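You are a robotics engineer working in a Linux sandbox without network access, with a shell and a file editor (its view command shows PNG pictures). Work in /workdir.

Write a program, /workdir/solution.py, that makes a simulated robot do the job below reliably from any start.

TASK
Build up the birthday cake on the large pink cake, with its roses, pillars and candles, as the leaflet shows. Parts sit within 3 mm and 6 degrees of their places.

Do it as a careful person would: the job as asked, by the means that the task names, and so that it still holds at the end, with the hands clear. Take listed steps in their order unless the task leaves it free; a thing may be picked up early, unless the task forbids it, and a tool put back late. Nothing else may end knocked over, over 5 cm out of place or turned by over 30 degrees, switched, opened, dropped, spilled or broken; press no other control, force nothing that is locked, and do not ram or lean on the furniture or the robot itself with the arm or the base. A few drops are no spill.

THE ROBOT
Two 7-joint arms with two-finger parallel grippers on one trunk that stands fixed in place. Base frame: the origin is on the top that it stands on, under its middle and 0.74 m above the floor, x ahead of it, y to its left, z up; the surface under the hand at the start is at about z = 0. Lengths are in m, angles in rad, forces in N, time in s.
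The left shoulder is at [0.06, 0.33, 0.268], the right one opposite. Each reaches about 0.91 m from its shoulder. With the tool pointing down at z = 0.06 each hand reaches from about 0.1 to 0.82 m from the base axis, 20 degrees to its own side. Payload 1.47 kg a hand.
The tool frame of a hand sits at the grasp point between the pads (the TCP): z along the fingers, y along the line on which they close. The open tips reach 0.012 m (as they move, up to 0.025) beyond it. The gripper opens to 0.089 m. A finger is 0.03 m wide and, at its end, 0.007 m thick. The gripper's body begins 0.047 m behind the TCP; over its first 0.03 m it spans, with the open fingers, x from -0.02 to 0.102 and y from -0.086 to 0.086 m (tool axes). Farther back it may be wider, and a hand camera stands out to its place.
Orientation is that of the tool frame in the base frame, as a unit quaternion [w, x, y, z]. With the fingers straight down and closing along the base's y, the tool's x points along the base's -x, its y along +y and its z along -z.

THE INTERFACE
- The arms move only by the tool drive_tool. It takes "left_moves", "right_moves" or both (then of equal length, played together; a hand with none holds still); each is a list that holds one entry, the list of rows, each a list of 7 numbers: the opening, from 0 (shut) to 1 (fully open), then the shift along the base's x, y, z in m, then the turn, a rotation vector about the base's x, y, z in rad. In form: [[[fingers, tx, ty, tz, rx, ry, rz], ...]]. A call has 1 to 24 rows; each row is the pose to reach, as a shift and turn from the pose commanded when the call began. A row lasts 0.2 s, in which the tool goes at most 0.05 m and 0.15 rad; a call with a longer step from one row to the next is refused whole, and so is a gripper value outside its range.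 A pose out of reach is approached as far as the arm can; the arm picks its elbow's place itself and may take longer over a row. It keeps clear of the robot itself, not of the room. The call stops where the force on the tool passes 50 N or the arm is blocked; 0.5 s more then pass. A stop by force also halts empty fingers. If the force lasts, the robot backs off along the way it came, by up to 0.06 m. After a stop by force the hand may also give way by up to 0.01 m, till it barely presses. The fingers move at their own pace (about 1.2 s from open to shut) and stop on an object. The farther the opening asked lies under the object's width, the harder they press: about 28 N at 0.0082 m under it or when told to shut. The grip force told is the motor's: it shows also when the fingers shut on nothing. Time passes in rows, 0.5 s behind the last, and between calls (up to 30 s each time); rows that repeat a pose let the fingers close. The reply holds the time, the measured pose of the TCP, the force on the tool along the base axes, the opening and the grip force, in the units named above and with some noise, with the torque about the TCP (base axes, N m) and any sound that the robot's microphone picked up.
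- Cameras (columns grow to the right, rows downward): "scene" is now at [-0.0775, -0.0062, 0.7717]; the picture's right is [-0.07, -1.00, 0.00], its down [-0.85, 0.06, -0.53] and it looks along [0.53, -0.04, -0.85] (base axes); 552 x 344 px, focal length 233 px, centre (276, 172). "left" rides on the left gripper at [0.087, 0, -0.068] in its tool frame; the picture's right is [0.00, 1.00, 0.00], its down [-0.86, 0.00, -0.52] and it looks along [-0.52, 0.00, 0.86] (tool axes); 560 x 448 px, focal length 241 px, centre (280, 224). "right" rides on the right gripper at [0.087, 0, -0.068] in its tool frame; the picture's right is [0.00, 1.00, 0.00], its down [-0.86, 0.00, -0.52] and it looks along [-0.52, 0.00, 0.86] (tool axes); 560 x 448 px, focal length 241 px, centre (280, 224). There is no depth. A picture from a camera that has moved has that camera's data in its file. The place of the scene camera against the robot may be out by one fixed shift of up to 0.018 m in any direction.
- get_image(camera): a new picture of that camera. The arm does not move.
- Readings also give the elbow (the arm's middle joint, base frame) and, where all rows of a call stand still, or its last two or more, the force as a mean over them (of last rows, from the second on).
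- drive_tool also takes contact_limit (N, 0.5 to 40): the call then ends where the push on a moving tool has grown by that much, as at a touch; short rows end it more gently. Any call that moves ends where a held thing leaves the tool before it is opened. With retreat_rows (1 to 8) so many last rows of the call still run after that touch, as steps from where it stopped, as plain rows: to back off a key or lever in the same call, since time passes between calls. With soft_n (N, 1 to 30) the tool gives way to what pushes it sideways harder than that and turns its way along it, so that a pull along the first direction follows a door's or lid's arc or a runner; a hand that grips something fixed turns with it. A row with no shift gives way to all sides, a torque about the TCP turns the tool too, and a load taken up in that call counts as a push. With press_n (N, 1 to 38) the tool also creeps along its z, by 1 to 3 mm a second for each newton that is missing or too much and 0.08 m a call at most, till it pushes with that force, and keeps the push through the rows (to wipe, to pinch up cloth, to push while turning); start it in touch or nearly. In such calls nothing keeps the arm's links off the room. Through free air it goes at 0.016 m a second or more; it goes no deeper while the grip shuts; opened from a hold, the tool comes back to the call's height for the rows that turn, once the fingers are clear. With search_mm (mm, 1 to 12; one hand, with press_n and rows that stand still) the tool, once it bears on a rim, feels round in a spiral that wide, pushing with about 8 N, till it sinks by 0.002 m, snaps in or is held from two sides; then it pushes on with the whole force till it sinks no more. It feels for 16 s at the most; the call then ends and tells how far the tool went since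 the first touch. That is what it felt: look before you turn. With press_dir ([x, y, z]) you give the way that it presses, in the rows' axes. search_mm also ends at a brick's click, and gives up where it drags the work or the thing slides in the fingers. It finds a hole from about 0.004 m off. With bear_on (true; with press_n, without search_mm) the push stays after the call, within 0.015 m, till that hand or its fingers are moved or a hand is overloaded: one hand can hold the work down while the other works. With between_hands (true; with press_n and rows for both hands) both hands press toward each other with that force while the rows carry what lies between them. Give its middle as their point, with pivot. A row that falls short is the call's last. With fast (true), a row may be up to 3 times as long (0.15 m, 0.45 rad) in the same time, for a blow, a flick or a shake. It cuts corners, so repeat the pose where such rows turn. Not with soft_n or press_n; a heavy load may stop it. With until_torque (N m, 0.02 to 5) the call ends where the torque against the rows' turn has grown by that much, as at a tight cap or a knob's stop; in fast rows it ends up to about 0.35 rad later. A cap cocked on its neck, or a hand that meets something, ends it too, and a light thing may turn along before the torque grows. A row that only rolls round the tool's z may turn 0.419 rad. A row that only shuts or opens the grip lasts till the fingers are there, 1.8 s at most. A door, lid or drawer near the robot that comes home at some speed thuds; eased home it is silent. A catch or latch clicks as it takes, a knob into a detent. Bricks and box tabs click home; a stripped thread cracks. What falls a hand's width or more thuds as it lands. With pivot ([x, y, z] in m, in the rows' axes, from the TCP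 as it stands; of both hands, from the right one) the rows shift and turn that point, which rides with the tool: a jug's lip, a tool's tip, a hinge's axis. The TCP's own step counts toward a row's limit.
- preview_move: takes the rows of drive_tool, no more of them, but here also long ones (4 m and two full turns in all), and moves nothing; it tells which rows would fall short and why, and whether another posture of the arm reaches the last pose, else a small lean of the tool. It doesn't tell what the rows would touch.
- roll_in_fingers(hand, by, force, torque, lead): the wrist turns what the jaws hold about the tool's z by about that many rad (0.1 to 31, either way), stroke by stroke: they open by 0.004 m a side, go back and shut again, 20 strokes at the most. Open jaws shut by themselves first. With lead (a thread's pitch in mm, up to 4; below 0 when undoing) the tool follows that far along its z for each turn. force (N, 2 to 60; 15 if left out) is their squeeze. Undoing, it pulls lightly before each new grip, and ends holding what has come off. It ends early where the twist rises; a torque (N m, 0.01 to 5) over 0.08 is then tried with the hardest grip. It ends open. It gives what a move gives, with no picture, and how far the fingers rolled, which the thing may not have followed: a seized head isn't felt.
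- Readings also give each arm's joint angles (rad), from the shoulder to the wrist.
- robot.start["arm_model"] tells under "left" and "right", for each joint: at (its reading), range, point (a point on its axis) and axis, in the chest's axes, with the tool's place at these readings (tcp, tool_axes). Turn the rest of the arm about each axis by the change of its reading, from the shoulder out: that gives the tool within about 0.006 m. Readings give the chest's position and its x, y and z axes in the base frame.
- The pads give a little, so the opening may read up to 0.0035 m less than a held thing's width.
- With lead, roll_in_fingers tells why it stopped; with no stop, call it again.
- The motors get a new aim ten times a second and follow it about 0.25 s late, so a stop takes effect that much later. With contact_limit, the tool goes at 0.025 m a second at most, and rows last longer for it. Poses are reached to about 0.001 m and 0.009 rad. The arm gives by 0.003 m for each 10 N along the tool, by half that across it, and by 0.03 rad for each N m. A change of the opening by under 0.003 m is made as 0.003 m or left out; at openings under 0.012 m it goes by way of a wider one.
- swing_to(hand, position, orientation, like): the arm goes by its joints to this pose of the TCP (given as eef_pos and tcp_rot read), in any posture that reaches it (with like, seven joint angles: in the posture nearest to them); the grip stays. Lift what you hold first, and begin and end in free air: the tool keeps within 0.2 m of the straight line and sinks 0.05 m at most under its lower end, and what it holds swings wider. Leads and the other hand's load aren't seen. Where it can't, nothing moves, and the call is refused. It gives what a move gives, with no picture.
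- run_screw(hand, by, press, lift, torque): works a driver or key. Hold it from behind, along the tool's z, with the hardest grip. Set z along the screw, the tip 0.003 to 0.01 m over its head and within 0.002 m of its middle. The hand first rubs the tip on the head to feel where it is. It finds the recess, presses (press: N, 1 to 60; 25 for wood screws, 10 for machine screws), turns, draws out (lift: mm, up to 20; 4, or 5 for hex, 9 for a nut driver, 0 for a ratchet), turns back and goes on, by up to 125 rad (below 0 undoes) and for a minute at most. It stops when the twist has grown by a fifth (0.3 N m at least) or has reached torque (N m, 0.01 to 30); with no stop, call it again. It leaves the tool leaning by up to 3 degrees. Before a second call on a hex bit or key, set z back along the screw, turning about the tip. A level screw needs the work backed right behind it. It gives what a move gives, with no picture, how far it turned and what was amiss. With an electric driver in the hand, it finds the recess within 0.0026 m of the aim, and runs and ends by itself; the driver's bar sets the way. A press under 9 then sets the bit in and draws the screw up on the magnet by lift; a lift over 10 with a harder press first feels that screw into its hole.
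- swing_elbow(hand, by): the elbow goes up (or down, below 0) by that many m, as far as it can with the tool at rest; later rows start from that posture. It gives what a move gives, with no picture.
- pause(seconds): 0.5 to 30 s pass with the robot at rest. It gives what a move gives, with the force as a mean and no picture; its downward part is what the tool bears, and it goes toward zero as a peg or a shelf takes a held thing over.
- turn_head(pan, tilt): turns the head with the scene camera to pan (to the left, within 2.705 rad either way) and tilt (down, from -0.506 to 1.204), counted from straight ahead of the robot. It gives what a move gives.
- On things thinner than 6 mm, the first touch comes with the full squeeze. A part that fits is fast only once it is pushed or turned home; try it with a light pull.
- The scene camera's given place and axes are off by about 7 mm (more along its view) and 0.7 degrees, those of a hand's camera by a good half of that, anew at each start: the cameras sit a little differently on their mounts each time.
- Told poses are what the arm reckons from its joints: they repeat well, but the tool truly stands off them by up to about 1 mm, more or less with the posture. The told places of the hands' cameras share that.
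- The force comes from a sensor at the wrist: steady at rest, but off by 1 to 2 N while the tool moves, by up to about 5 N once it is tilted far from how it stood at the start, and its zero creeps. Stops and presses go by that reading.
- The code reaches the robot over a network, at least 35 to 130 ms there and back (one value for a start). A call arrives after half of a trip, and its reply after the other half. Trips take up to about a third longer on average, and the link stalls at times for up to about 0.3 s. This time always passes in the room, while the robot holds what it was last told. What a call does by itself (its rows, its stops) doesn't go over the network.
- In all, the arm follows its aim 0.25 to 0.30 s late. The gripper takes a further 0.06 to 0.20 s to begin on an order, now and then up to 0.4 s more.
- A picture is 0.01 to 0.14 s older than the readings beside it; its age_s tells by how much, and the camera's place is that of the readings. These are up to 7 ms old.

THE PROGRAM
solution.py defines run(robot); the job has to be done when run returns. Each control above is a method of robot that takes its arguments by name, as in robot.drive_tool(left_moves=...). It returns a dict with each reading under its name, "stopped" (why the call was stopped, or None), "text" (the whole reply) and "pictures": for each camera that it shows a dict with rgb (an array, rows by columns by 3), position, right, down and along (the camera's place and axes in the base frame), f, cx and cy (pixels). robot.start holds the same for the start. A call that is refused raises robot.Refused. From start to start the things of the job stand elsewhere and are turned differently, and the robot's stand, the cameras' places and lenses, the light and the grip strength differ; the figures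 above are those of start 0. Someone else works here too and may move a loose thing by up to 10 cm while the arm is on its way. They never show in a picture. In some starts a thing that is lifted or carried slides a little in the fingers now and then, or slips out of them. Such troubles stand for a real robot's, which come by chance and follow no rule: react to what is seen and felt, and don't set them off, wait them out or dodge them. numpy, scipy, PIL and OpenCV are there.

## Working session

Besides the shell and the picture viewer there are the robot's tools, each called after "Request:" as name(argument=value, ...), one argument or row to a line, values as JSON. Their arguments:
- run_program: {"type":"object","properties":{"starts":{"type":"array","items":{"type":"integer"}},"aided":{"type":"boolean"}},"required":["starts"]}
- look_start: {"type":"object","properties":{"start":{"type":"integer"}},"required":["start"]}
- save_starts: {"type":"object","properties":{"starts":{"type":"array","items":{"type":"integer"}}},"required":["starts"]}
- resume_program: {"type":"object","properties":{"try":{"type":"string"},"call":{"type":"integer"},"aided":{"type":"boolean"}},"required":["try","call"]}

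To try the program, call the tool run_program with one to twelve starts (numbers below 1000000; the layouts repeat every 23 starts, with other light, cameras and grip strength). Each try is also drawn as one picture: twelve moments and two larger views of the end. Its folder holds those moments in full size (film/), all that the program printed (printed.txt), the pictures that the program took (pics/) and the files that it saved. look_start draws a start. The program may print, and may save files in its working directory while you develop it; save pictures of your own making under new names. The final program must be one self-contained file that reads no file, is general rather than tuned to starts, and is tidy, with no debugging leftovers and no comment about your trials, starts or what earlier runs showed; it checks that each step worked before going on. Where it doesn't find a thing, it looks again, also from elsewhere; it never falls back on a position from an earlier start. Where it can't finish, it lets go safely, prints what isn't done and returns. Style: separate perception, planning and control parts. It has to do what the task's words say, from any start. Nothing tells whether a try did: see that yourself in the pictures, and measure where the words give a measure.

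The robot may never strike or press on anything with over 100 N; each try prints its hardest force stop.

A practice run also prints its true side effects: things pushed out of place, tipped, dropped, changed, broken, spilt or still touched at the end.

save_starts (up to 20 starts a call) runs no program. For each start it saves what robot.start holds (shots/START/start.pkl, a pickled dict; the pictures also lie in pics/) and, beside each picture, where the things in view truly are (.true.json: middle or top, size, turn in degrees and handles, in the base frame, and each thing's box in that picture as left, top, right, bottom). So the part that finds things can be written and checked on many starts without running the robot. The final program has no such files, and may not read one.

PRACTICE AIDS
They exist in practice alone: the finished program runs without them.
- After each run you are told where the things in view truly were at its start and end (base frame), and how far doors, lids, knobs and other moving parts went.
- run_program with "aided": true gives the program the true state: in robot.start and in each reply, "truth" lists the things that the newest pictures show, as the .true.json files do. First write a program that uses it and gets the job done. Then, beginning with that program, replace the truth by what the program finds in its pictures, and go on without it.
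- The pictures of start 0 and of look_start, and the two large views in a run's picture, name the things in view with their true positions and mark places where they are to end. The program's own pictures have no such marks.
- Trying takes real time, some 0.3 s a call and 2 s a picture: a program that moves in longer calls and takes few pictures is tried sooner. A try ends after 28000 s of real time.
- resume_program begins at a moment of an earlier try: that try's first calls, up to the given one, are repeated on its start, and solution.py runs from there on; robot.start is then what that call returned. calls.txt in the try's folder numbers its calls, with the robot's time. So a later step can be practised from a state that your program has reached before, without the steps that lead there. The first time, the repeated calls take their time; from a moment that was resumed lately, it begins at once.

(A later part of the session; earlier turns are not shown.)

```bash
cd /workdir; cat tmp/t84.py; for r in 016 017 018 019 020 021 022 028; do python3 tmp/t84.py $r 2>/dev/null; done | cut -c1-200
```

```text
import glob,re,numpy as np,sys
for p in sorted(glob.glob('runs/0[12]*/log.txt')):
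    if p[5:8]<sys.argv[1]: continue
    L=open(p).read().split('\n')
    for i,l in enumerate(L):
        if l.startswith('* cradle [') :
            seg=L[i:i+45]; W=[x for x in seg if x.startswith('* weight')]
            sq=[x for x in seg if 'contact_limit=14' in x]
            if not sq or len(W)<2: continue
            loc=[x for x in L[:i] if x.startswith('* locate small')][-1]
            c=np.array(re.search(r'at \[([^\]]*)\]',loc).group(1).split(),float)
            P=[np.array(eval(x)) for x in re.findall(r' p=(\[[^\]]*\])',sq[0])]; F=[np.array(eval(x)) for x in re.findall(r' F=(\[[^\]]*\])',sq[0])]
            az=[np.degrees(np.arctan2(*(q-c)[1::-1])) for q in P]; ask=(az[0]-az[1])%360-180
            def f(w): 
                v=[np.array(x.split(),float) for x in re.findall(r'\[([^\]]*)\]',w)[:2]]; return (np.linalg.norm(v[0][:2])+np.linalg.norm(v[1][:2]))/2
            t=[re.search(r'tilt \d+/(\w+)',w).group(1) for w in W[1:4] if 'tilt' in w]
            print(p[5:-8].replace('_start',' '),re.sub(r"b-?\d+ |c\d\.\d|[\[\]']",'',l[9:]),f'az {az[0]:.0f} ask {ask:.0f} sq {np.mean([np.linalg.norm(x[:2]) for x in F]):.1f} >',' '.join(f'{f(w):.1f}' for w in W[1:4]),'tilt',*t,'err',re.search(r'err (\[[^\]]*\])',loc).group(1))
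019 13 l t30 w86 , r t30 w86  az 51 ask -48 sq 6.4 > 3.6 3.6 3.7 tilt 1 0 0 err [ 0.3  0.4 -0.5]
019 14 l t24 w86 , r t30 w86  az 58 ask -44 sq 5.4 > 2.6 2.3 2.4 tilt 0 2 2 err [ 0.1 -0.5 -0.5]
019 18 l t30 w72 , r t30 w86  az 84 ask -16 sq 6.1 > 3.3 3.3 2.8 tilt 1 2 2 err [-1.1  0.1 -0.5]
020 10 l t24 w86 , r t24 w86  az -161 ask 27 sq 5.8 > 3.7 3.5 3.9 tilt 1 1 1 err [-0.2 -0.7 -0.5]
020 15 l t30 w72 , r t30 w86  az 85 ask -16 sq 7.2 > 3.2 3.3 3.7 tilt 0 2 2 err [-0.4 -0.7 -0.5]
020 16 l t30 w55 , r t30 w86  az 84 ask -16 sq 7.5 > 3.1 3.1 3.0 tilt 0 0 1 err [-0.3 -0.3 -0.5]
020 17 l t24 w86 , r t36 w86  az 55 ask -31 sq 6.3 > 4.1 2.8 3.6 tilt 1 0 0 err [-0.1 -0.4 -0.5]
020 18 l t30 w72 , r t30 w86  az 84 ask -17 sq 7.3 > 3.2 2.8 2.3 tilt 3 7 17 err [-0.7 -0.4 -0.5]
020 19 l t30 w86 , r t36 w55  az 73 ask -1 sq 6.6 > 2.6 3.2 2.5 tilt 1 4 4 err [ 0.1  0.2 -0.5]
020 2 l t30 w86 , r t30 w72  az 64 ask 2 sq 6.6 > 3.0 1.5 2.3 tilt 1 5 6 err [-0.3 -0.1 -0.5]
020 4 l t30 w86 , r t30 w72  az 70 ask 0 sq 6.9 > 2.8 2.5 2.3 tilt 1 5 5 err [-0.   0.1 -0.5]
020 5 l t30 w55 , r t36 w86  az 85 ask -0 sq 7.4 > 2.8 2.7 2.2 tilt 0 2 2 err [-0.1 -0.4 -0.5]
020 8 l t30 w55 , r t30 w86  az 84 ask -16 sq 8.4 > 1.1 2.3 1.7 tilt 1 3 3 err [-0.4 -0.2 -0.5]
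020 9 l t30 w55 , r t30 w86  az 84 ask -16 sq 6.4 > 2.6 2.6 2.9 tilt 0 2 2 err [-0.2 -0.5 -0.5]
021 18 l t30 w72 , r t30 w86  az 84 ask -16 sq 7.4 > 3.5 1.7 2.6 tilt 0 1 2 err [-0.8 -0.4 -0.5]
021 18 l t30 w55 , r t30 w86  az 84 ask -16 sq 6.7 > 2.8 3.2 2.4 tilt 1 2 0 err [-0.5  0.2 -0.5]
021 18 l t30 w55 , r t36 w86  az 86 ask 1 sq 7.4 > 2.8 3.1 1.2 tilt 2 3 13 err [-0.3  0.2 -0.5]
022 23 l t30 w86 , r t30 w72  az 87 ask -18 sq 6.5 > 2.9 3.2 2.7 tilt 0 0 0 err [ 0.2 -0.4 -0.5]
022 24 l t30 w72 , r t30 w86  az 88 ask -16 sq 6.7 > 3.2 2.9 3.1 tilt 0 1 1 err [-0.  -0.4 -0.5]
022 25 l t30 w86 , r t30 w72  az 64 ask 1 sq 6.9 > 2.6 2.8 1.8 tilt 1 3 4 err [-0.4 -0.4 -0.5]
022 26 l t30 w72 , r t30 w86  az 89 ask -23 sq 6.2 > 2.6 2.6 2.6 tilt 0 0 0 err [ 0.1 -0.6 -0.5]
022 29 l t30 w86 , r t30 w72  az 71 ask -1 sq 6.2 > 2.9 2.9 2.1 tilt 1 2 3 err [ 0.5  0.3 -0.5]
022 30 l t30 w72 , r t30 w86  az 90 ask -10 sq 6.1 > 3.1 2.6 2.7 tilt 3 4 5 err [-0.2 -1.1 -0.5]
022 32 l t30 w72 , r t30 w86  az 89 ask -12 sq 7.1 > 3.2 3.2 3.4 tilt 1 2 2 err [ 0.2 -0.7 -0.5]
022 34 l t30 w86 , r t30 w72  az 81 ask -1 sq 6.6 > 2.7 2.6 2.4 tilt 0 2 2 err [-0.1 -0.8 -0.5]
022 35 l t30 w55 , r t36 w86  az 85 ask -5 sq 6.7 > 2.1 2.2 2.3 tilt 0 1 0 err [ 0.6 -0.3 -0.5]
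022 36 l t36 w55 , r t30 w86  az 82 ask -21 sq 5.8 > 2.9 2.7 2.9 tilt 1 1 1 err [-0.2 -0.1 -0.5]
022 39 l t36 w72 , r t30 w86  az 89 ask -11 sq 6.7 > 3.2 2.3 2.1 tilt 3 5 5 err [-0.7 -0.3 -0.5]
022 41 l t30 w72 , r t30 w86  az 90 ask -10 sq 7.2 > 3.4 3.8 3.5 tilt 0 2 2 err [-0.4  0.9 -0.5]
028 22 l t30 w86 , r t36 w72  az 53 ask -33 sq 6.0 > 2.4 2.9 2.6 tilt 0 0 0 err [-0.6 -0.6 -0.5]
028 48 l t30 w86 , r t30 w72  az 63 ask 1 sq 7.1 > 2.9 3.3 2.8 tilt 1 3 5 err [ 0.1  0.1 -0.5]
028 50 l t30 w86 , r t30 w72  az 70 ask -0 sq 7.3 > 3.2 3.1 3.6 tilt 1 3 4 err [ 0.2 -0.4 -0.5]
028 52 l t30 w86 , r t30 w72  az 65 ask 1 sq 6.5 > 3.0 3.4 2.9 tilt 1 4 4 err [-0.3 -0.4 -0.5]
028 53 l t30 w72 , r t30 w86  az 89 ask -11 sq 9.8 > 6.1 4.3 4.5 tilt 0 2 1 err [ 0.3 -0.3 -0.5]
028 57 l t30 w86 , r t30 w72  az 81 ask 0 sq 7.9 > 3.6 3.2 2.8 tilt 0 2 2 err [-0.2  0.1 -0.5]
028 58 l t30 w55 , r t36 w86  az 84 ask -7 sq 7.1 > 3.7 3.8 3.0 tilt 1 1 2 err [ 0.5 -0.2 -0.5]
028 59 l t30 w55 , r t30 w86  az 81 ask -22 sq 6.2 > 3.0 2.9 3.0 tilt 1 1 1 err [ 0.1 -0.2 -0.5]
028 61 l t30 w72 , r t30 w86  az 88 ask -13 sq 7.9 > 4.0 3.7 3.3 tilt 0 2 2 err [-0.7 -0.5 -0.5]
028 62 l t36 w72 , r t30 w86  az 89 ask -11 sq 6.9 > 2.9 3.4 3.6 tilt 1 1 2 err [-1.2  0.5 -0.5]
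028 63 l t24 w86 , r t36 w86  az 55 ask -31 sq 6.3 > 1.7 1.2 tilt 10 26 err [-0.2 -0.  -0.5]
028 64 l t30 w72 , r t30 w86  az 89 ask -12 sq 6.5 > 3.2 4.0 3.5 tilt 0 1 1 err [ 0.1 -1.6 -0.5]
029 63 l t24 w86 , r t36 w86  az 54 ask -32 sq 6.0 > 2.9 2.8 2.7 tilt 1 1 1 err [-0.1  0.2 -0.5]
019 13 l t30 w86 , r t30 w86  az 51 ask -48 sq 6.4 > 3.6 3.6 3.7 tilt 1 0 0 err [ 0.3  0.4 -0.5]
019 14 l t24 w86 , r t30 w86  az 58 ask -44 sq 5.4 > 2.6 2.3 2.4 tilt 0 2 2 err [ 0.1 -0.5 -0.5]
019 18 l t30 w72 , r t30 w86  az 84 ask -16 sq 6.1 > 3.3 3.3 2.8 tilt 1 2 2 err [-1.1  0.1 -0.5]
020 10 l t24 w86 , r t24 w86  az -161 ask 27 sq 5.8 > 3.7 3.5 3.9 tilt 1 1 1 err [-0.2 -0.7 -0.5]
020 15 l t30 w72 , r t30 w86  az 85 ask -16 sq 7.2 > 3.2 3.3 3.7 tilt 0 2 2 err [-0.4 -0.7 -0.5]
020 16 l t30 w55 , r t30 w86  az 84 ask -16 sq 7.5 > 3.1 3.1 3.0 tilt 0 0 1 err [-0.3 -0.3 -0.5]
020 17 l t24 w86 , r t36 w86  az 55 ask -31 sq 6.3 > 4.1 2.8 3.6 tilt 1 0 0 err [-0.1 -0.4 -0.5]
020 18 l t30 w72 , r t30 w86  az 84 ask -17 sq 7.3 > 3.2 2.8 2.3 tilt 3 7 17 err [-0.7 -0.4 -0.5]
020 19 l t30 w86 , r t36 w55  az 73 ask -1 sq 6.6 > 2.6 3.2 2.5 tilt 1 4 4 err [ 0.1  0.2 -0.5]
020 2 l t30 w86 , r t30 w72  az 64 ask 2 sq 6.6 > 3.0 1.5 2.3 tilt 1 5 6 err [-0.3 -0.1 -0.5]
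020 4 l t30 w86 , r t30 w72  az 70 ask 0 sq 6.9 > 2.8 2.5 2.3 tilt 1 5 5 err [-0.   0.1 -0.5]
020 5 l t30 w55 , r t36 w86  az 85 ask -0 sq 7.4 > 2.8 2.7 2.2 tilt 0 2 2 err [-0.1 -0.4 -0.5]
020 8 l t30 w55 , r t30 w86  az 84 ask -16 sq 8.4 > 1.1 2.3 1.7 tilt 1 3 3 err [-0.4 -0.2 -0.5]
020 9 l t30 w55 , r t30 w86  az 84 ask -16 sq 6.4 > 2.6 2.6 2.9 tilt 0 2 2 err [-0.2 -0.5 -0.5]
021 18 l t30 w72 , r t30 w86  az 84 ask -16 sq 7.4 > 3.5 1.7 2.6 tilt 0 1 2 err [-0.8 -0.4 -0.5]
021 18 l t30 w55 , r t30 w86  az 84 ask -16 sq 6.7 > 2.8 3.2 2.4 tilt 1 2 0 err [-0.5  0.2 -0.5]
021 18 l t30 w55 , r t36 w86  az 86 ask 1 sq 7.4 > 2.8 3.1 1.2 tilt 2 3 13 err [-0.3  0.2 -0.5]
022 23 l t30 w86 , r t30 w72  az 87 ask -18 sq 6.5 > 2.9 3.2 2.7 tilt 0 0 0 err [ 0.2 -0.4 -0.5]
022 24 l t30 w72 , r t30 w86  az 88 ask -16 sq 6.7 > 3.2 2.9 3.1 tilt 0 1 1 err [-0.  -0.4 -0.5]
022 25 l t30 w86 , r t30 w72  az 64 ask 1 sq 6.9 > 2.6 2.8 1.8 tilt 1 3 4 err [-0.4 -0.4 -0.5]
022 26 l t30 w72 , r t30 w86  az 89 ask -23 sq 6.2 > 2.6 2.6 2.6 tilt 0 0 0 err [ 0.1 -0.6 -0.5]
022 29 l t30 w86 , r t30 w72  az 71 ask -1 sq 6.2 > 2.9 2.9 2.1 tilt 1 2 3 err [ 0.5  0.3 -0.5]
022 30 l t30 w72 , r t30 w86  az 90 ask -10 sq 6.1 > 3.1 2.6 2.7 tilt 3 4 5 err [-0.2 -1.1 -0.5]
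022 32 l t30 w72 , r t30 w86  az 89 ask -12 sq 7.1 > 3.2 3.2 3.4 tilt 1 2 2 err [ 0.2 -0.7 -0.5]
022 34 l t30 w86 , r t30 w72  az 81 ask -1 sq 6.6 > 2.7 2.6 2.4 tilt 0 2 2 err [-0.1 -0.8 -0.5]
022 35 l t30 w55 , r t36 w86  az 85 ask -5 sq 6.7 > 2.1 2.2 2.3 tilt 0 1 0 err [ 0.6 -0.3 -0.5]
022 36 l t36 w55 , r t30 w86  az 82 ask -21 sq 5.8 > 2.9 2.7 2.9 tilt 1 1 1 err [-0.2 -0.1 -0.5]
022 39 l t36 w72 , r t30 w86  az 89 ask -11 sq 6.7 > 3.2 2.3 2.1 tilt 3 5 5 err [-0.7 -0.3 -0.5]
022 41 l t30 w72 , r t30 w86  az 90 ask -10 sq 7.2 > 3.4 3.8 3.5 tilt 0 2 2 err [-0.4  0.9 -0.5]
028 22 l t30 w86 , r t36 w72  az 53 ask -33 sq 6.0 > 2.4 2.9 2.6 tilt 0 0 0 err [-0.6 -0.6 -0.5]
028 48 l t30 w86 , r t30 w72  az 63 ask 1 sq 7.1 > 2.9 3.3 2.8 tilt 1 3 5 err [ 0.1  0.1 -0.5]
028 50 l t30 w86 , r t30 w72  az 70 ask -0 sq 7.3 > 3.2 3.1 3.6 tilt 1 3 4 err [ 0.2 -0.4 -0.5]
028 52 l t30 w86 , r t30 w72  az 65 ask 1 sq 6.5 > 3.0 3.4 2.9 tilt 1 4 4 err [-0.3 -0.4 -0.5]
028 53 l t30 w72 , r t30 w86  az 89 ask -11 sq 9.8 > 6.1 4.3 4.5 tilt 0 2 1 err [ 0.3 -0.3 -0.5]
028 57 l t30 w86 , r t30 w72  az 81 ask 0 sq 7.9 > 3.6 3.2 2.8 tilt 0 2 2 err [-0.2  0.1 -0.5]
028 58 l t30 w55 , r t36 w86  az 84 ask -7 sq 7.1 > 3.7 3.8 3.0 tilt 1 1 2 err [ 0.5 -0.2 -0.5]
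028 59 l t30 w55 , r t30 w86  az 81 ask -22 sq 6.2 > 3.0 2.9 3.0 tilt 1 1 1 err [ 0.1 -0.2 -0.5]
028 61 l t30 w72 , r t30 w86  az 88 ask -13 sq 7.9 > 4.0 3.7 3.3 tilt 0 2 2 err [-0.7 -0.5 -0.5]
028 62 l t36 w72 , r t30 w86  az 89 ask -11 sq 6.9 > 2.9 3.4 3.6 tilt 1 1 2 err [-1.2  0.5 -0.5]
028 63 l t24 w86 , r t36 w86  az 55 ask -31 sq 6.3 > 1.7 1.2 tilt 10 26 err [-0.2 -0.  -0.5]
028 64 l t30 w72 , r t30 w86  az 89 ask -12 sq 6.5 > 3.2 4.0 3.5 tilt 0 1 1 err [ 0.1 -1.6 -0.5]
029 63 l t24 w86 , r t36 w86  az 54 ask -32 sq 6.0 > 2.9 2.8 2.7 tilt 1 1 1 err [-0.1  0.2 -0.5]
019 13 l t30 w86 , r t30 w86  az 51 ask -48 sq 6.4 > 3.6 3.6 3.7 tilt 1 0 0 err [ 0.3  0.4 -0.5]
019 14 l t24 w86 , r t30 w86  az 58 ask -44 sq 5.4 > 2.6 2.3 2.4 tilt 0 2 2 err [ 0.1 -0.5 -0.5]
019 18 l t30 w72 , r t30 w86  az 84 ask -16 sq 6.1 > 3.3 3.3 2.8 tilt 1 2 2 err [-1.1  0.1 -0.5]
020 10 l t24 w86 , r t24 w86  az -161 ask 27 sq 5.8 > 3.7 3.5 3.9 tilt 1 1 1 err [-0.2 -0.7 -0.5]
020 15 l t30 w72 , r t30 w86  az 85 ask -16 sq 7.2 > 3.2 3.3 3.7 tilt 0 2 2 err [-0.4 -0.7 -0.5]
020 16 l t30 w55 , r t30 w86  az 84 ask -16 sq 7.5 > 3.1 3.1 3.0 tilt 0 0 1 err [-0.3 -0.3 -0.5]
020 17 l t24 w86 , r t36 w86  az 55 ask -31 sq 6.3 > 4.1 2.8 3.6 tilt 1 0 0 err [-0.1 -0.4 -0.5]
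020 18 l t30 w72 , r t30 w86  az 84 ask -17 sq 7.3 > 3.2 2.8 2.3 tilt 3 7 17 err [-0.7 -0.4 -0.5]
020 19 l t30 w86 , r t36 w55  az 73 ask -1 sq 6.6 > 2.6 3.2 2.5 tilt 1 4 4 err [ 0.1  0.2 -0.5]
020 2 l t30 w86 , r t30 w72  az 64 ask 2 sq 6.6 > 3.0 1.5 2.3 tilt 1 5 6 err [-0.3 -0.1 -0.5]
020 4 l t30 w86 , r t30 w72  az 70 ask 0 sq 6.9 > 2.8 2.5 2.3 tilt 1 5 5 err [-0.   0.1 -0.5]
020 5 l t30 w55 , r t36 w86  az 85 ask -0 sq 7.4 > 2.8 2.7 2.2 tilt 0 2 2 err [-0.1 -0.4 -0.5]
020 8 l t30 w55 , r t30 w86  az 84 ask -16 sq 8.4 > 1.1 2.3 1.7 tilt 1 3 3 err [-0.4 -0.2 -0.5]
020 9 l t30 w55 , r t30 w86  az 84 ask -16 sq 6.4 > 2.6 2.6 2.9 tilt 0 2 2 err [-0.2 -0.5 -0.5]
021 18 l t30 w72 , r t30 w86  az 84 ask -16 sq 7.4 > 3.5 1.7 2.6 tilt 0 1 2 err [-0.8 -0.4 -0.5]
021 18 l t30 w55 , r t30 w86  az 84 ask -16 sq 6.7 > 2.8 3.2 2.4 tilt 1 2 0 err [-0.5  0.2 -0.5]
021 18 l t30 w55 , r t36 w86  az 86 ask 1 sq 7.4 > 2.8 3.1 1.2 tilt 2 3 13 err [-0.3  0.2 -0.5]
022 23 l t30 w86 , r t30 w72  az 87 ask -18 sq 6.5 > 2.9 3.2 2.7 tilt 0 0 0 err [ 0.2 -0.4 -0.5]
022 24 l t30 w72 , r t30 w86  az 88 ask -16 sq 6.7 > 3.2 2.9 3.1 tilt 0 1 1 err [-0.  -0.4 -0.5]
022 25 l t30 w86 , r t30 w72  az 64 ask 1 sq 6.9 > 2.6 2.8 1.8 tilt 1 3 4 err [-0.4 -0.4 -0.5]
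022 26 l t30 w72 , r t30 w86  az 89 ask -23 sq 6.2 > 2.6 2.6 2.6 tilt 0 0 0 err [ 0.1 -0.6 -0.5]
022 29 l t30 w86 , r t30 w72  az 71 ask -1 sq 6.2 > 2.9 2.9 2.1 tilt 1 2 3 err [ 0.5  0.3 -0.5]
022 30 l t30 w72 , r t30 w86  az 90 ask -10 sq 6.1 > 3.1 2.6 2.7 tilt 3 4 5 err [-0.2 -1.1 -0.5]
022 32 l t30 w72 , r t30 w86  az 89 ask -12 sq 7.1 > 3.2 3.2 3.4 tilt 1 2 2 err [ 0.2 -0.7 -0.5]
022 34 l t30 w86 , r t30 w72  az 81 ask -1 sq 6.6 > 2.7 2.6 2.4 tilt 0 2 2 err [-0.1 -0.8 -0.5]
022 35 l t30 w55 , r t36 w86  az 85 ask -5 sq 6.7 > 2.1 2.2 2.3 tilt 0 1 0 err [ 0.6 -0.3 -0.5]
022 36 l t36 w55 , r t30 w86  az 82 ask -21 sq 5.8 > 2.9 2.7 2.9 tilt 1 1 1 err [-0.2 -0.1 -0.5]
022 39 l t36 w72 , r t30 w86  az 89 ask -11 sq 6.7 > 3.2 2.3 2.1 tilt 3 5 5 err [-0.7 -0.3 -0.5]
022 41 l t30 w72 , r t30 w86  az 90 ask -10 sq 7.2 > 3.4 3.8 3.5 tilt 0 2 2 err [-0.4  0.9 -0.5]
028 22 l t30 w86 , r t36 w72  az 53 ask -33 sq 6.0 > 2.4 2.9 2.6 tilt 0 0 0 err [-0.6 -0.6 -0.5]
028 48 l t30 w86 , r t30 w72  az 63 ask 1 sq 7.1 > 2.9 3.3 2.8 tilt 1 3 5 err [ 0.1  0.1 -0.5]
028 50 l t30 w86 , r t30 w72  az 70 ask -0 sq 7.3 > 3.2 3.1 3.6 tilt 1 3 4 err [ 0.2 -0.4 -0.5]
028 52 l t30 w86 , r t30 w72  az 65 ask 1 sq 6.5 > 3.0 3.4 2.9 tilt 1 4 4 err [-0.3 -0.4 -0.5]
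028 53 l t30 w72 , r t30 w86  az 89 ask -11 sq 9.8 > 6.1 4.3 4.5 tilt 0 2 1 err [ 0.3 -0.3 -0.5]
028 57 l t30 w86 , r t30 w72  az 81 ask 0 sq 7.9 > 3.6 3.2 2.8 tilt 0 2 2 err [-0.2  0.1 -0.5]
028 58 l t30 w55 , r t36 w86  az 84 ask -7 sq 7.1 > 3.7 3.8 3.0 tilt 1 1 2 err [ 0.5 -0.2 -0.5]
028 59 l t30 w55 , r t30 w86  az 81 ask -22 sq 6.2 > 3.0 2.9 3.0 tilt 1 1 1 err [ 0.1 -0.2 -0.5]
028 61 l t30 w72 , r t30 w86  az 88 ask -13 sq 7.9 > 4.0 3.7 3.3 tilt 0 2 2 err [-0.7 -0.5 -0.5]
028 62 l t36 w72 , r t30 w86  az 89 ask -11 sq 6.9 > 2.9 3.4 3.6 tilt 1 1 2 err [-1.2  0.5 -0.5]
028 63 l t24 w86 , r t36 w86  az 55 ask -31 sq 6.3 > 1.7 1.2 tilt 10 26 err [-0.2 -0.  -0.5]
028 64 l t30 w72 , r t30 w86  az 89 ask -12 sq 6.5 > 3.2 4.0 3.5 tilt 0 1 1 err [ 0.1 -1.6 -0.5]
029 63 l t24 w86 , r t36 w86  az 54 ask -32 sq 6.0 > 2.9 2.8 2.7 tilt 1 1 1 err [-0.1  0.2 -0.5]
019 13 l t30 w86 , r t30 w86  az 51 ask -48 sq 6.4 > 3.6 3.6 3.7 tilt 1 0 0 err [ 0.3  0.4 -0.5]
019 14 l t24 w86 , r t30 w86  az 58 ask -44 sq 5.4 > 2.6 2.3 2.4 tilt 0 2 2 err [ 0.1 -0.5 -0.5]
019 18 l t30 w72 , r t30 w86  az 84 ask -16 sq 6.1 > 3.3 3.3 2.8 tilt 1 2 2 err [-1.1  0.1 -0.5]
020 10 l t24 w86 , r t24 w86  az -161 ask 27 sq 5.8 > 3.7 3.5 3.9 tilt 1 1 1 err [-0.2 -0.7 -0.5]
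020 15 l t30 w72 , r t30 w86  az 85 ask -16 sq 7.2 > 3.2 3.3 3.7 tilt 0 2 2 err [-0.4 -0.7 -0.5]
020 16 l t30 w55 , r t30 w86  az 84 ask -16 sq 7.5 > 3.1 3.1 3.0 tilt 0 0 1 err [-0.3 -0.3 -0.5]
020 17 l t24 w86 , r t36 w86  az 55 ask -31 sq 6.3 > 4.1 2.8 3.6 tilt 1 0 0 err [-0.1 -0.4 -0.5]
020 18 l t30 w72 , r t30 w86  az 84 ask -17 sq 7.3 > 3.2 2.8 2.3 tilt 3 7 17 err [-0.7 -0.4 -0.5]
020 19 l t30 w86 , r t36 w55  az 73 ask -1 sq 6.6 > 2.6 3.2 2.5 tilt 1 4 4 err [ 0.1  0.2 -0.5]
020 2 l t30 w86 , r t30 w72  az 64 ask 2 sq 6.6 > 3.0 1.5 2.3 tilt 1 5 6 err [-0.3 -0.1 -0.5]
020 4 l t30 w86 , r t30 w72  az 70 ask 0 sq 6.9 > 2.8 2.5 2.3 tilt 1 5 5 err [-0.   0.1 -0.5]
020 5 l t30 w55 , r t36 w86  az 85 ask -0 sq 7.4 > 2.8 2.7 2.2 tilt 0 2 2 err [-0.1 -0.4 -0.5]
020 8 l t30 w55 , r t30 w86  az 84 ask -16 sq 8.4 > 1.1 2.3 1.7 tilt 1 3 3 err [-0.4 -0.2 -0.5]
020 9 l t30 w55 , r t30 w86  az 84 ask -16 sq 6.4 > 2.6 2.6 2.9 tilt 0 2 2 err [-0.2 -0.5 -0.5]
021 18 l t30 w72 , r t30 w86  az 84 ask -16 sq 7.4 > 3.5 1.7 2.6 tilt 0 1 2 err [-0.8 -0.4 -0.5]
021 18 l t30 w55 , r t30 w86  az 84 ask -16 sq 6.7 > 2.8 3.2 2.4 tilt 1 2 0 err [-0.5  0.2 -0.5]
021 18 l t30 w55 , r t36 w86  az 86 ask 1 sq 7.4 > 2.8 3.1 1.2 tilt 2 3 13 err [-0.3  0.2 -0.5]
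022 23 l t30 w86 , r t30 w72  az 87 ask -18 sq 6.5 > 2.9 3.2 2.7 tilt 0 0 0 err [ 0.2 -0.4 -0.5]
022 24 l t30 w72 , r t30 w86  az 88 ask -16 sq 6.7 > 3.2 2.9 3.1 tilt 0 1 1 err [-0.  -0.4 -0.5]
022 25 l t30 w86 , r t30 w72  az 64 ask 1 sq 6.9 > 2.6 2.8 1.8 tilt 1 3 4 err [-0.4 -0.4 -0.5]
022 26 l t30 w72 , r t30 w86  az 89 ask -23 sq 6.2 > 2.6 2.6 2.6 tilt 0 0 0 err [ 0.1 -0.6 -0.5]
022 29 l t30 w86 , r t30 w72  az 71 ask -1 sq 6.2 > 2.9 2.9 2.1 tilt 1 2 3 err [ 0.5  0.3 -0.5]
022 30 l t30 w72 , r t30 w86  az 90 ask -10 sq 6.1 > 3.1 2.6 2.7 tilt 3 4 5 err [-0.2 -1.1 -0.5]
022 32 l t30 w72 , r t30 w86  az 89 ask -12 sq 7.1 > 3.2 3.2 3.4 tilt 1 2 2 err [ 0.2 -0.7 -0.5]
022 34 l t30 w86 , r t30 w72  az 81 ask -1 sq 6.6 > 2.7 2.6 2.4 tilt 0 2 2 err [-0.1 -0.8 -0.5]
022 35 l t30 w55 , r t36 w86  az 85 ask -5 sq 6.7 > 2.1 2.2 2.3 tilt 0 1 0 err [ 0.6 -0.3 -0.5]
022 36 l t36 w55 , r t30 w86  az 82 ask -21 sq 5.8 > 2.9 2.7 2.9 tilt 1 1 1 err [-0.2 -0.1 -0.5]
022 39 l t36 w72 , r t30 w86  az 89 ask -11 sq 6.7 > 3.2 2.3 2.1 tilt 3 5 5 err [-0.7 -0.3 -0.5]
022 41 l t30 w72 , r t30 w86  az 90 ask -10 sq 7.2 > 3.4 3.8 3.5 tilt 0 2 2 err [-0.4  0.9 -0.5]
028 22 l t30 w86 , r t36 w72  az 53 ask -33 sq 6.0 > 2.4 2.9 2.6 tilt 0 0 0 err [-0.6 -0.6 -0.5]
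028 48 l t30 w86 , r t30 w72  az 63 ask 1 sq 7.1 > 2.9 3.3 2.8 tilt 1 3 5 err [ 0.1  0.1 -0.5]
028 50 l t30 w86 , r t30 w72  az 70 ask -0 sq 7.3 > 3.2 3.1 3.6 tilt 1 3 4 err [ 0.2 -0.4 -0.5]
028 52 l t30 w86 , r t30 w72  az 65 ask 1 sq 6.5 > 3.0 3.4 2.9 tilt 1 4 4 err [-0.3 -0.4 -0.5]
028 53 l t30 w72 , r t30 w86  az 89 ask -11 sq 9.8 > 6.1 4.3 4.5 tilt 0 2 1 err [ 0.3 -0.3 -0.5]
028 57 l t30 w86 , r t30 w72  az 81 ask 0 sq 7.9 > 3.6 3.2 2.8 tilt 0 2 2 err [-0.2  0.1 -0.5]
028 58 l t30 w55 , r t36 w86  az 84 ask -7 sq 7.1 > 3.7 3.8 3.0 tilt 1 1 2 err [ 0.5 -0.2 -0.5]
028 59 l t30 w55 , r t30 w86  az 81 ask -22 sq 6.2 > 3.0 2.9 3.0 tilt 1 1 1 err [ 0.1 -0.2 -0.5]
028 61 l t30 w72 , r t30 w86  az 88 ask -13 sq 7.9 > 4.0 3.7 3.3 tilt 0 2 2 err [-0.7 -0.5 -0.5]
028 62 l t36 w72 , r t30 w86  az 89 ask -11 sq 6.9 > 2.9 3.4 3.6 tilt 1 1 2 err [-1.2  0.5 -0.5]
028 63 l t24 w86 , r t36 w86  az 55 ask -31 sq 6.3 > 1.7 1.2 tilt 10 26 err [-0.2 -0.  -0.5]
028 64 l t30 w72 , r t30 w86  az 89 ask -12 sq 6.5 > 3.2 4.0 3.5 tilt 0 1 1 err [ 0.1 -1.6 -0.5]
029 63 l t24 w86 , r t36 w86  az 54 ask -32 sq 6.0 > 2.9 2.8 2.7 tilt 1 1 1 err [-0.1  0.2 -0.5]
020 10 l t24 w86 , r t24 w86  az -161 ask 27 sq 5.8 > 3.7 3.5 3.9 tilt 1 1 1 err [-0.2 -0.7 -0.5]
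020 15 l t30 w72 , r t30 w86  az 85 ask -16 sq 7.2 > 3.2 3.3 3.7 tilt 0 2 2 err [-0.4 -0.7 -0.5]
020 16 l t30 w55 , r t30 w86  az 84 ask -16 sq 7.5 > 3.1 3.1 3.0 tilt 0 0 1 err [-0.3 -0.3 -0.5]
020 17 l t24 w86 , r t36 w86  az 55 ask -31 sq 6.3 > 4.1 2.8 3.6 tilt 1 0 0 err [-0.1 -0.4 -0.5]
020 18 l t30 w72 , r t30 w86  az 84 ask -17 sq 7.3 > 3.2 2.8 2.3 tilt 3 7 17 err [-0.7 -0.4 -0.5]
020 19 l t30 w86 , r t36 w55  az 73 ask -1 sq 6.6 > 2.6 3.2 2.5 tilt 1 4 4 err [ 0.1  0.2 -0.5]
020 2 l t30 w86 , r t30 w72  az 64 ask 2 sq 6.6 > 3.0 1.5 2.3 tilt 1 5 6 err [-0.3 -0.1 -0.5]
020 4 l t30 w86 , r t30 w72  az 70 ask 0 sq 6.9 > 2.8 2.5 2.3 tilt 1 5 5 err [-0.   0.1 -0.5]
020 5 l t30 w55 , r t36 w86  az 85 ask -0 sq 7.4 > 2.8 2.7 2.2 tilt 0 2 2 err [-0.1 -0.4 -0.5]
020 8 l t30 w55 , r t30 w86  az 84 ask -16 sq 8.4 > 1.1 2.3 1.7 tilt 1 3 3 err [-0.4 -0.2 -0.5]
020 9 l t30 w55 , r t30 w86  az 84 ask -16 sq 6.4 > 2.6 2.6 2.9 tilt 0 2 2 err [-0.2 -0.5 -0.5]
021 18 l t30 w72 , r t30 w86  az 84 ask -16 sq 7.4 > 3.5 1.7 2.6 tilt 0 1 2 err [-0.8 -0.4 -0.5]
021 18 l t30 w55 , r t30 w86  az 84 ask -16 sq 6.7 > 2.8 3.2 2.4 tilt 1 2 0 err [-0.5  0.2 -0.5]
021 18 l t30 w55 , r t36 w86  az 86 ask 1 sq 7.4 > 2.8 3.1 1.2 tilt 2 3 13 err [-0.3  0.2 -0.5]
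022 23 l t30 w86 , r t30 w72  az 87 ask -18 sq 6.5 > 2.9 3.2 2.7 tilt 0 0 0 err [ 0.2 -0.4 -0.5]
022 24 l t30 w72 , r t30 w86  az 88 ask -16 sq 6.7 > 3.2 2.9 3.1 tilt 0 1 1 err [-0.  -0.4 -0.5]
022 25 l t30 w86 , r t30 w72  az 64 ask 1 sq 6.9 > 2.6 2.8 1.8 tilt 1 3 4 err [-0.4 -0.4 -0.5]
022 26 l t30 w72 , r t30 w86  az 89 ask -23 sq 6.2 > 2.6 2.6 2.6 tilt 0 0 0 err [ 0.1 -0.6 -0.5]
022 29 l t30 w86 , r t30 w72  az 71 ask -1 sq 6.2 > 2.9 2.9 2.1 tilt 1 2 3 err [ 0.5  0.3 -0.5]
022 30 l t30 w72 , r t30 w86  az 90 ask -10 sq 6.1 > 3.1 2.6 2.7 tilt 3 4 5 err [-0.2 -1.1 -0.5]
022 32 l t30 w72 , r t30 w86  az 89 ask -12 sq 7.1 > 3.2 3.2 3.4 tilt 1 2 2 err [ 0.2 -0.7 -0.5]
022 34 l t30 w86 , r t30 w72  az 81 ask -1 sq 6.6 > 2.7 2.6 2.4 tilt 0 2 2 err [-0.1 -0.8 -0.5]
022 35 l t30 w55 , r t36 w86  az 85 ask -5 sq 6.7 > 2.1 2.2 2.3 tilt 0 1 0 err [ 0.6 -0.3 -0.5]
022 36 l t36 w55 , r t30 w86  az 82 ask -21 sq 5.8 > 2.9 2.7 2.9 tilt 1 1 1 err [-0.2 -0.1 -0.5]
022 39 l t36 w72 , r t30 w86  az 89 ask -11 sq 6.7 > 3.2 2.3 2.1 tilt 3 5 5 err [-0.7 -0.3 -0.5]
022 41 l t30 w72 , r t30 w86  az 90 ask -10 sq 7.2 > 3.4 3.8 3.5 tilt 0 2 2 err [-0.4  0.9 -0.5]
028 22 l t30 w86 , r t36 w72  az 53 ask -33 sq 6.0 > 2.4 2.9 2.6 tilt 0 0 0 err [-0.6 -0.6 -0.5]
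028 48 l t30 w86 , r t30 w72  az 63 ask 1 sq 7.1 > 2.9 3.3 2.8 tilt 1 3 5 err [ 0.1  0.1 -0.5]
028 50 l t30 w86 , r t30 w72  az 70 ask -0 sq 7.3 > 3.2 3.1 3.6 tilt 1 3 4 err [ 0.2 -0.4 -0.5]
028 52 l t30 w86 , r t30 w72  az 65 ask 1 sq 6.5 > 3.0 3.4 2.9 tilt 1 4 4 err [-0.3 -0.4 -0.5]
028 53 l t30 w72 , r t30 w86  az 89 ask -11 sq 9.8 > 6.1 4.3 4.5 tilt 0 2 1 err [ 0.3 -0.3 -0.5]
028 57 l t30 w86 , r t30 w72  az 81 ask 0 sq 7.9 > 3.6 3.2 2.8 tilt 0 2 2 err [-0.2  0.1 -0.5]
028 58 l t30 w55 , r t36 w86  az 84 ask -7 sq 7.1 > 3.7 3.8 3.0 tilt 1 1 2 err [ 0.5 -0.2 -0.5]
028 59 l t30 w55 , r t30 w86  az 81 ask -22 sq 6.2 > 3.0 2.9 3.0 tilt 1 1 1 err [ 0.1 -0.2 -0.5]
028 61 l t30 w72 , r t30 w86  az 88 ask -13 sq 7.9 > 4.0 3.7 3.3 tilt 0 2 2 err [-0.7 -0.5 -0.5]
028 62 l t36 w72 , r t30 w86  az 89 ask -11 sq 6.9 > 2.9 3.4 3.6 tilt 1 1 2 err [-1.2  0.5 -0.5]
028 63 l t24 w86 , r t36 w86  az 55 ask -31 sq 6.3 > 1.7 1.2 tilt 10 26 err [-0.2 -0.  -0.5]
028 64 l t30 w72 , r t30 w86  az 89 ask -12 sq 6.5 > 3.2 4.0 3.5 tilt 0 1 1 err [ 0.1 -1.6 -0.5]
029 63 l t24 w86 , r t36 w86  az 54 ask -32 sq 6.0 > 2.9 2.8 2.7 tilt 1 1 1 err [-0.1  0.2 -0.5]
021 18 l t30 w72 , r t30 w86  az 84 ask -16 sq 7.4 > 3.5 1.7 2.6 tilt 0 1 2 err [-0.8 -0.4 -0.5]
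021 18 l t30 w55 , r t30 w86  az 84 ask -16 sq 6.7 > 2.8 3.2 2.4 tilt 1 2 0 err [-0.5  0.2 -0.5]
021 18 l t30 w55 , r t36 w86  az 86 ask 1 sq 7.4 > 2.8 3.1 1.2 tilt 2 3 13 err [-0.3  0.2 -0.5]
022 23 l t30 w86 , r t30 w72  az 87 ask -18 sq 6.5 > 2.9 3.2 2.7 tilt 0 0 0 err [ 0.2 -0.4 -0.5]
022 24 l t30 w72 , r t30 w86  az 88 ask -16 sq 6.7 > 3.2 2.9 3.1 tilt 0 1 1 err [-0.  -0.4 -0.5]
022 25 l t30 w86 , r t30 w72  az 64 ask 1 sq 6.9 > 2.6 2.8 1.8 tilt 1 3 4 err [-0.4 -0.4 -0.5]
022 26 l t30 w72 , r t30 w86  az 89 ask -23 sq 6.2 > 2.6 2.6 2.6 tilt 0 0 0 err [ 0.1 -0.6 -0.5]
022 29 l t30 w86 , r t30 w72  az 71 ask -1 sq 6.2 > 2.9 2.9 2.1 tilt 1 2 3 err [ 0.5  0.3 -0.5]
022 30 l t30 w72 , r t30 w86  az 90 ask -10 sq 6.1 > 3.1 2.6 2.7 tilt 3 4 5 err [-0.2 -1.1 -0.5]
022 32 l t30 w72 , r t30 w86  az 89 ask -12 sq 7.1 > 3.2 3.2 3.4 tilt 1 2 2 err [ 0.2 -0.7 -0.5]
022 34 l t30 w86 , r t30 w72  az 81 ask -1 sq 6.6 > 2.7 2.6 2.4 tilt 0 2 2 err [-0.1 -0.8 -0.5]
022 35 l t30 w55 , r t36 w86  az 85 ask -5 sq 6.7 > 2.1 2.2 2.3 tilt 0 1 0 err [ 0.6 -0.3 -0.5]
022 36 l t36 w55 , r t30 w86  az 82 ask -21 sq 5.8 > 2.9 2.7 2.9 tilt 1 1 1 err [-0.2 -0.1 -0.5]
022 39 l t36 w72 , r t30 w86  az 89 ask -11 sq 6.7 > 3.2 2.3 2.1 tilt 3 5 5 err [-0.7 -0.3 -0.5]
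022 41 l t30 w72 , r t30 w86  az 90 ask -10 sq 7.2 > 3.4 3.8 3.5 tilt 0 2 2 err [-0.4  0.9 -0.5]
028 22 l t30 w86 , r t36 w72  az 53 ask -33 sq 6.0 > 2.4 2.9 2.6 tilt 0 0 0 err [-0.6 -0.6 -0.5]
028 48 l t30 w86 , r t30 w72  az 63 ask 1 sq 7.1 > 2.9 3.3 2.8 tilt 1 3 5 err [ 0.1  0.1 -0.5]
028 50 l t30 w86 , r t30 w72  az 70 ask -0 sq 7.3 > 3.2 3.1 3.6 tilt 1 3 4 err [ 0.2 -0.4 -0.5]
028 52 l t30 w86 , r t30 w72  az 65 ask 1 sq 6.5 > 3.0 3.4 2.9 tilt 1 4 4 err [-0.3 -0.4 -0.5]
028 53 l t30 w72 , r t30 w86  az 89 ask -11 sq 9.8 > 6.1 4.3 4.5 tilt 0 2 1 err [ 0.3 -0.3 -0.5]
028 57 l t30 w86 , r t30 w72  az 81 ask 0 sq 7.9 > 3.6 3.2 2.8 tilt 0 2 2 err [-0.2  0.1 -0.5]
028 58 l t30 w55 , r t36 w86  az 84 ask -7 sq 7.1 > 3.7 3.8 3.0 tilt 1 1 2 err [ 0.5 -0.2 -0.5]
028 59 l t30 w55 , r t30 w86  az 81 ask -22 sq 6.2 > 3.0 2.9 3.0 tilt 1 1 1 err [ 0.1 -0.2 -0.5]
028 61 l t30 w72 , r t30 w86  az 88 ask -13 sq 7.9 > 4.0 3.7 3.3 tilt 0 2 2 err [-0.7 -0.5 -0.5]
028 62 l t36 w72 , r t30 w86  az 89 ask -11 sq 6.9 > 2.9 3.4 3.6 tilt 1 1 2 err [-1.2  0.5 -0.5]
028 63 l t24 w86 , r t36 w86  az 55 ask -31 sq 6.3 > 1.7 1.2 tilt 10 26 err [-0.2 -0.  -0.5]
028 64 l t30 w72 , r t30 w86  az 89 ask -12 sq 6.5 > 3.2 4.0 3.5 tilt 0 1 1 err [ 0.1 -1.6 -0.5]
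029 63 l t24 w86 , r t36 w86  az 54 ask -32 sq 6.0 > 2.9 2.8 2.7 tilt 1 1 1 err [-0.1  0.2 -0.5]
022 23 l t30 w86 , r t30 w72  az 87 ask -18 sq 6.5 > 2.9 3.2 2.7 tilt 0 0 0 err [ 0.2 -0.4 -0.5]
022 24 l t30 w72 , r t30 w86  az 88 ask -16 sq 6.7 > 3.2 2.9 3.1 tilt 0 1 1 err [-0.  -0.4 -0.5]
022 25 l t30 w86 , r t30 w72  az 64 ask 1 sq 6.9 > 2.6 2.8 1.8 tilt 1 3 4 err [-0.4 -0.4 -0.5]
022 26 l t30 w72 , r t30 w86  az 89 ask -23 sq 6.2 > 2.6 2.6 2.6 tilt 0 0 0 err [ 0.1 -0.6 -0.5]
022 29 l t30 w86 , r t30 w72  az 71 ask -1 sq 6.2 > 2.9 2.9 2.1 tilt 1 2 3 err [ 0.5  0.3 -0.5]
022 30 l t30 w72 , r t30 w86  az 90 ask -10 sq 6.1 > 3.1 2.6 2.7 tilt 3 4 5 err [-0.2 -1.1 -0.5]
022 32 l t30 w72 , r t30 w86  az 89 ask -12 sq 7.1 > 3.2 3.2 3.4 tilt 1 2 2 err [ 0.2 -0.7 -0.5]
022 34 l t30 w86 , r t30 w72  az 81 ask -1 sq 6.6 > 2.7 2.6 2.4 tilt 0 2 2 err [-0.1 -0.8 -0.5]
022 35 l t30 w55 , r t36 w86  az 85 ask -5 sq 6.7 > 2.1 2.2 2.3 tilt 0 1 0 err [ 0.6 -0.3 -0.5]
022 36 l t36 w55 , r t30 w86  az 82 ask -21 sq 5.8 > 2.9 2.7 2.9 tilt 1 1 1 err [-0.2 -0.1 -0.5]
022 39 l t36 w72 , r t30 w86  az 89 ask -11 sq 6.7 > 3.2 2.3 2.1 tilt 3 5 5 err [-0.7 -0.3 -0.5]
022 41 l t30 w72 , r t30 w86  az 90 ask -10 sq 7.2 > 3.4 3.8 3.5 tilt 0 2 2 err [-0.4  0.9 -0.5]
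028 22 l t30 w86 , r t36 w72  az 53 ask -33 sq 6.0 > 2.4 2.9 2.6 tilt 0 0 0 err [-0.6 -0.6 -0.5]
028 48 l t30 w86 , r t30 w72  az 63 ask 1 sq 7.1 > 2.9 3.3 2.8 tilt 1 3 5 err [ 0.1  0.1 -0.5]
028 50 l t30 w86 , r t30 w72  az 70 ask -0 sq 7.3 > 3.2 3.1 3.6 tilt 1 3 4 err [ 0.2 -0.4 -0.5]
028 52 l t30 w86 , r t30 w72  az 65 ask 1 sq 6.5 > 3.0 3.4 2.9 tilt 1 4 4 err [-0.3 -0.4 -0.5]
028 53 l t30 w72 , r t30 w86  az 89 ask -11 sq 9.8 > 6.1 4.3 4.5 tilt 0 2 1 err [ 0.3 -0.3 -0.5]
028 57 l t30 w86 , r t30 w72  az 81 ask 0 sq 7.9 > 3.6 3.2 2.8 tilt 0 2 2 err [-0.2  0.1 -0.5]
028 58 l t30 w55 , r t36 w86  az 84 ask -7 sq 7.1 > 3.7 3.8 3.0 tilt 1 1 2 err [ 0.5 -0.2 -0.5]
028 59 l t30 w55 , r t30 w86  az 81 ask -22 sq 6.2 > 3.0 2.9 3.0 tilt 1 1 1 err [ 0.1 -0.2 -0.5]
028 61 l t30 w72 , r t30 w86  az 88 ask -13 sq 7.9 > 4.0 3.7 3.3 tilt 0 2 2 err [-0.7 -0.5 -0.5]
028 62 l t36 w72 , r t30 w86  az 89 ask -11 sq 6.9 > 2.9 3.4 3.6 tilt 1 1 2 err [-1.2  0.5 -0.5]
028 63 l t24 w86 , r t36 w86  az 55 ask -31 sq 6.3 > 1.7 1.2 tilt 10 26 err [-0.2 -0.  -0.5]
028 64 l t30 w72 , r t30 w86  az 89 ask -12 sq 6.5 > 3.2 4.0 3.5 tilt 0 1 1 err [ 0.1 -1.6 -0.5]
029 63 l t24 w86 , r t36 w86  az 54 ask -32 sq 6.0 > 2.9 2.8 2.7 tilt 1 1 1 err [-0.1  0.2 -0.5]
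028 22 l t30 w86 , r t36 w72  az 53 ask -33 sq 6.0 > 2.4 2.9 2.6 tilt 0 0 0 err [-0.6 -0.6 -0.5]
028 48 l t30 w86 , r t30 w72  az 63 ask 1 sq 7.1 > 2.9 3.3 2.8 tilt 1 3 5 err [ 0.1  0.1 -0.5]
028 50 l t30 w86 , r t30 w72  az 70 ask -0 sq 7.3 > 3.2 3.1 3.6 tilt 1 3 4 err [ 0.2 -0.4 -0.5]
028 52 l t30 w86 , r t30 w72  az 65 ask 1 sq 6.5 > 3.0 3.4 2.9 tilt 1 4 4 err [-0.3 -0.4 -0.5]
028 53 l t30 w72 , r t30 w86  az 89 ask -11 sq 9.8 > 6.1 4.3 4.5 tilt 0 2 1 err [ 0.3 -0.3 -0.5]
028 57 l t30 w86 , r t30 w72  az 81 ask 0 sq 7.9 > 3.6 3.2 2.8 tilt 0 2 2 err [-0.2  0.1 -0.5]
028 58 l t30 w55 , r t36 w86  az 84 ask -7 sq 7.1 > 3.7 3.8 3.0 tilt 1 1 2 err [ 0.5 -0.2 -0.5]
028 59 l t30 w55 , r t30 w86  az 81 ask -22 sq 6.2 > 3.0 2.9 3.0 tilt 1 1 1 err [ 0.1 -0.2 -0.5]
028 61 l t30 w72 , r t30 w86  az 88 ask -13 sq 7.9 > 4.0 3.7 3.3 tilt 0 2 2 err [-0.7 -0.5 -0.5]
028 62 l t36 w72 , r t30 w86  az 89 ask -11 sq 6.9 > 2.9 3.4 3.6 tilt 1 1 2 err [-1.2  0.5 -0.5]
028 63 l t24 w86 , r t36 w86  az 55 ask -31 sq 6.3 > 1.7 1.2 tilt 10 26 err [-0.2 -0.  -0.5]
028 64 l t30 w72 , r t30 w86  az 89 ask -12 sq 6.5 > 3.2 4.0 3.5 tilt 0 1 1 err [ 0.1 -1.6 -0.5]
029 63 l t24 w86 , r t36 w86  az 54 ask -32 sq 6.0 > 2.9 2.8 2.7 tilt 1 1 1 err [-0.1  0.2 -0.5]
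```

```bash
cd /workdir; grep -h '^\* cradle \[' runs/0[12]*/log.txt | sed -E "s/[0-9]+ t[0-9]+ w[0-9]+ c[0-9.]+//g" | sort | uniq -c; sed -n 1,400p src/s_scout.py | grep -n "def \|^class" ; sed -n '/def locate/,/def check_spike/p;/def check_spike/,/^$/p' src/s_scout.py | head -70; cat tmp/t36.py
```

```text
      2 * cradle ['l b', 'r b']
     10 * cradle ['l b', 'r b-']
     24 * cradle ['l b-', 'r b']
     10 * cradle ['l b-', 'r b-']
10:class Scout:
13:    def __init__(self, arms):
19:    def look_at(self, hands, points, blockers, earlier, ranges, elevations, rival=None):
27:    def sweep(self, centre, half, heights):
39:    def cells(self, centre, half, heights, step):
45:    def survey(self):
61:    def find_table(self):
72:    def calibrate(self, views, sweep):
98:    def look_down(self, hand, target, side):
108:    def find_furniture(self, views):
126:    def add_leaflet(self, views):
140:    def add_parts(self, shape, views, cells, least=FAINT_FIT):
150:    def doubts(self, thing):
154:    def lacking(self, shape):
157:    def placed(self):
160:    def loose(self, shape):
164:    def forget(self, thing):
169:    def inspect(self, thing):
186:    def check(self, thing, views):
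197:    def search(self, shape, spot):
209:    def landmarks(self, cake, focus, hidden=None):
215:    def move(self, thing, motion):
222:    def register(self, views, seat, held=(), hidden=None):
238:    def views_round(self, thing, ranges, elevations):
245:    def locate(self, cake, span, rise=0.0):
255:    def search_cake(self, shape):
265:    def check_spike(self, seat):
270:    def gauge(self, part, seat):
284:    def review(self, seats):
295:    def watch(self, hand, thing, seat, track, sides):
307:    def look_across(self, hand, points, views, ranges, elevations, track, sides):
317:    def find_feet(self, hand, hold):
    def locate(self, cake, span, rise=0.0):
        """Corrects a cake's pose by its marks; it may be off by that much sideways and upward."""
        views = self.views_round(cake, 1.5 * cake.shape.radius + np.array([0.06, 0.1, 0.15]), [0.85, 1.05, 0.7])
        marks = self.landmarks(cake, cake.top)
        views = [view.past(self.world.solids([cake, *marks.parts])) for view in views]
        motion, fit = marks.motion(views, span, np.pi / 4, rise, self.random)
        if fit < MARKS_FIT:
            raise Lost(cake.shape, cake.top)
        self.move(cake, motion)

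    def search_cake(self, shape):
        """Looks for a cake that is not where it was."""
        if shape is SMALL_CAKE:
            return self.locate(self.small, 40 * MM)
        views = itertools.islice(self.sweep(self.cake.top, np.full(2, 0.2), (0.36, 0.45)), 4)
        top = find_pink_disc([view.past() for view in views], self.mat)
        if top is not None:
            self.move(self.cake, frame(origin=(top - self.cake.top) * [1, 1, 0]))
        return self.locate(self.cake, 20 * MM)

    def check_spike(self, seat):
    def check_spike(self, seat):
        """Makes sure that the large cake still bears the plate's spike under the small cake's seat."""
        plate = next(other.part for other in self.placed() if other.shape is PLATE)
        self.register(self.views_round(plate, [0.22, 0.26, 0.3], [0.7, 0.9]), seat)

exec(open('/workdir/tmp/load.py').read())
run=sys.argv[1]; ims=[]
for n in map(int,sys.argv[2:]):
    v=vw(run,n); ims.append(bgr(v))
cv2.imwrite('/workdir/tmp/m.png',np.hstack(ims))
```

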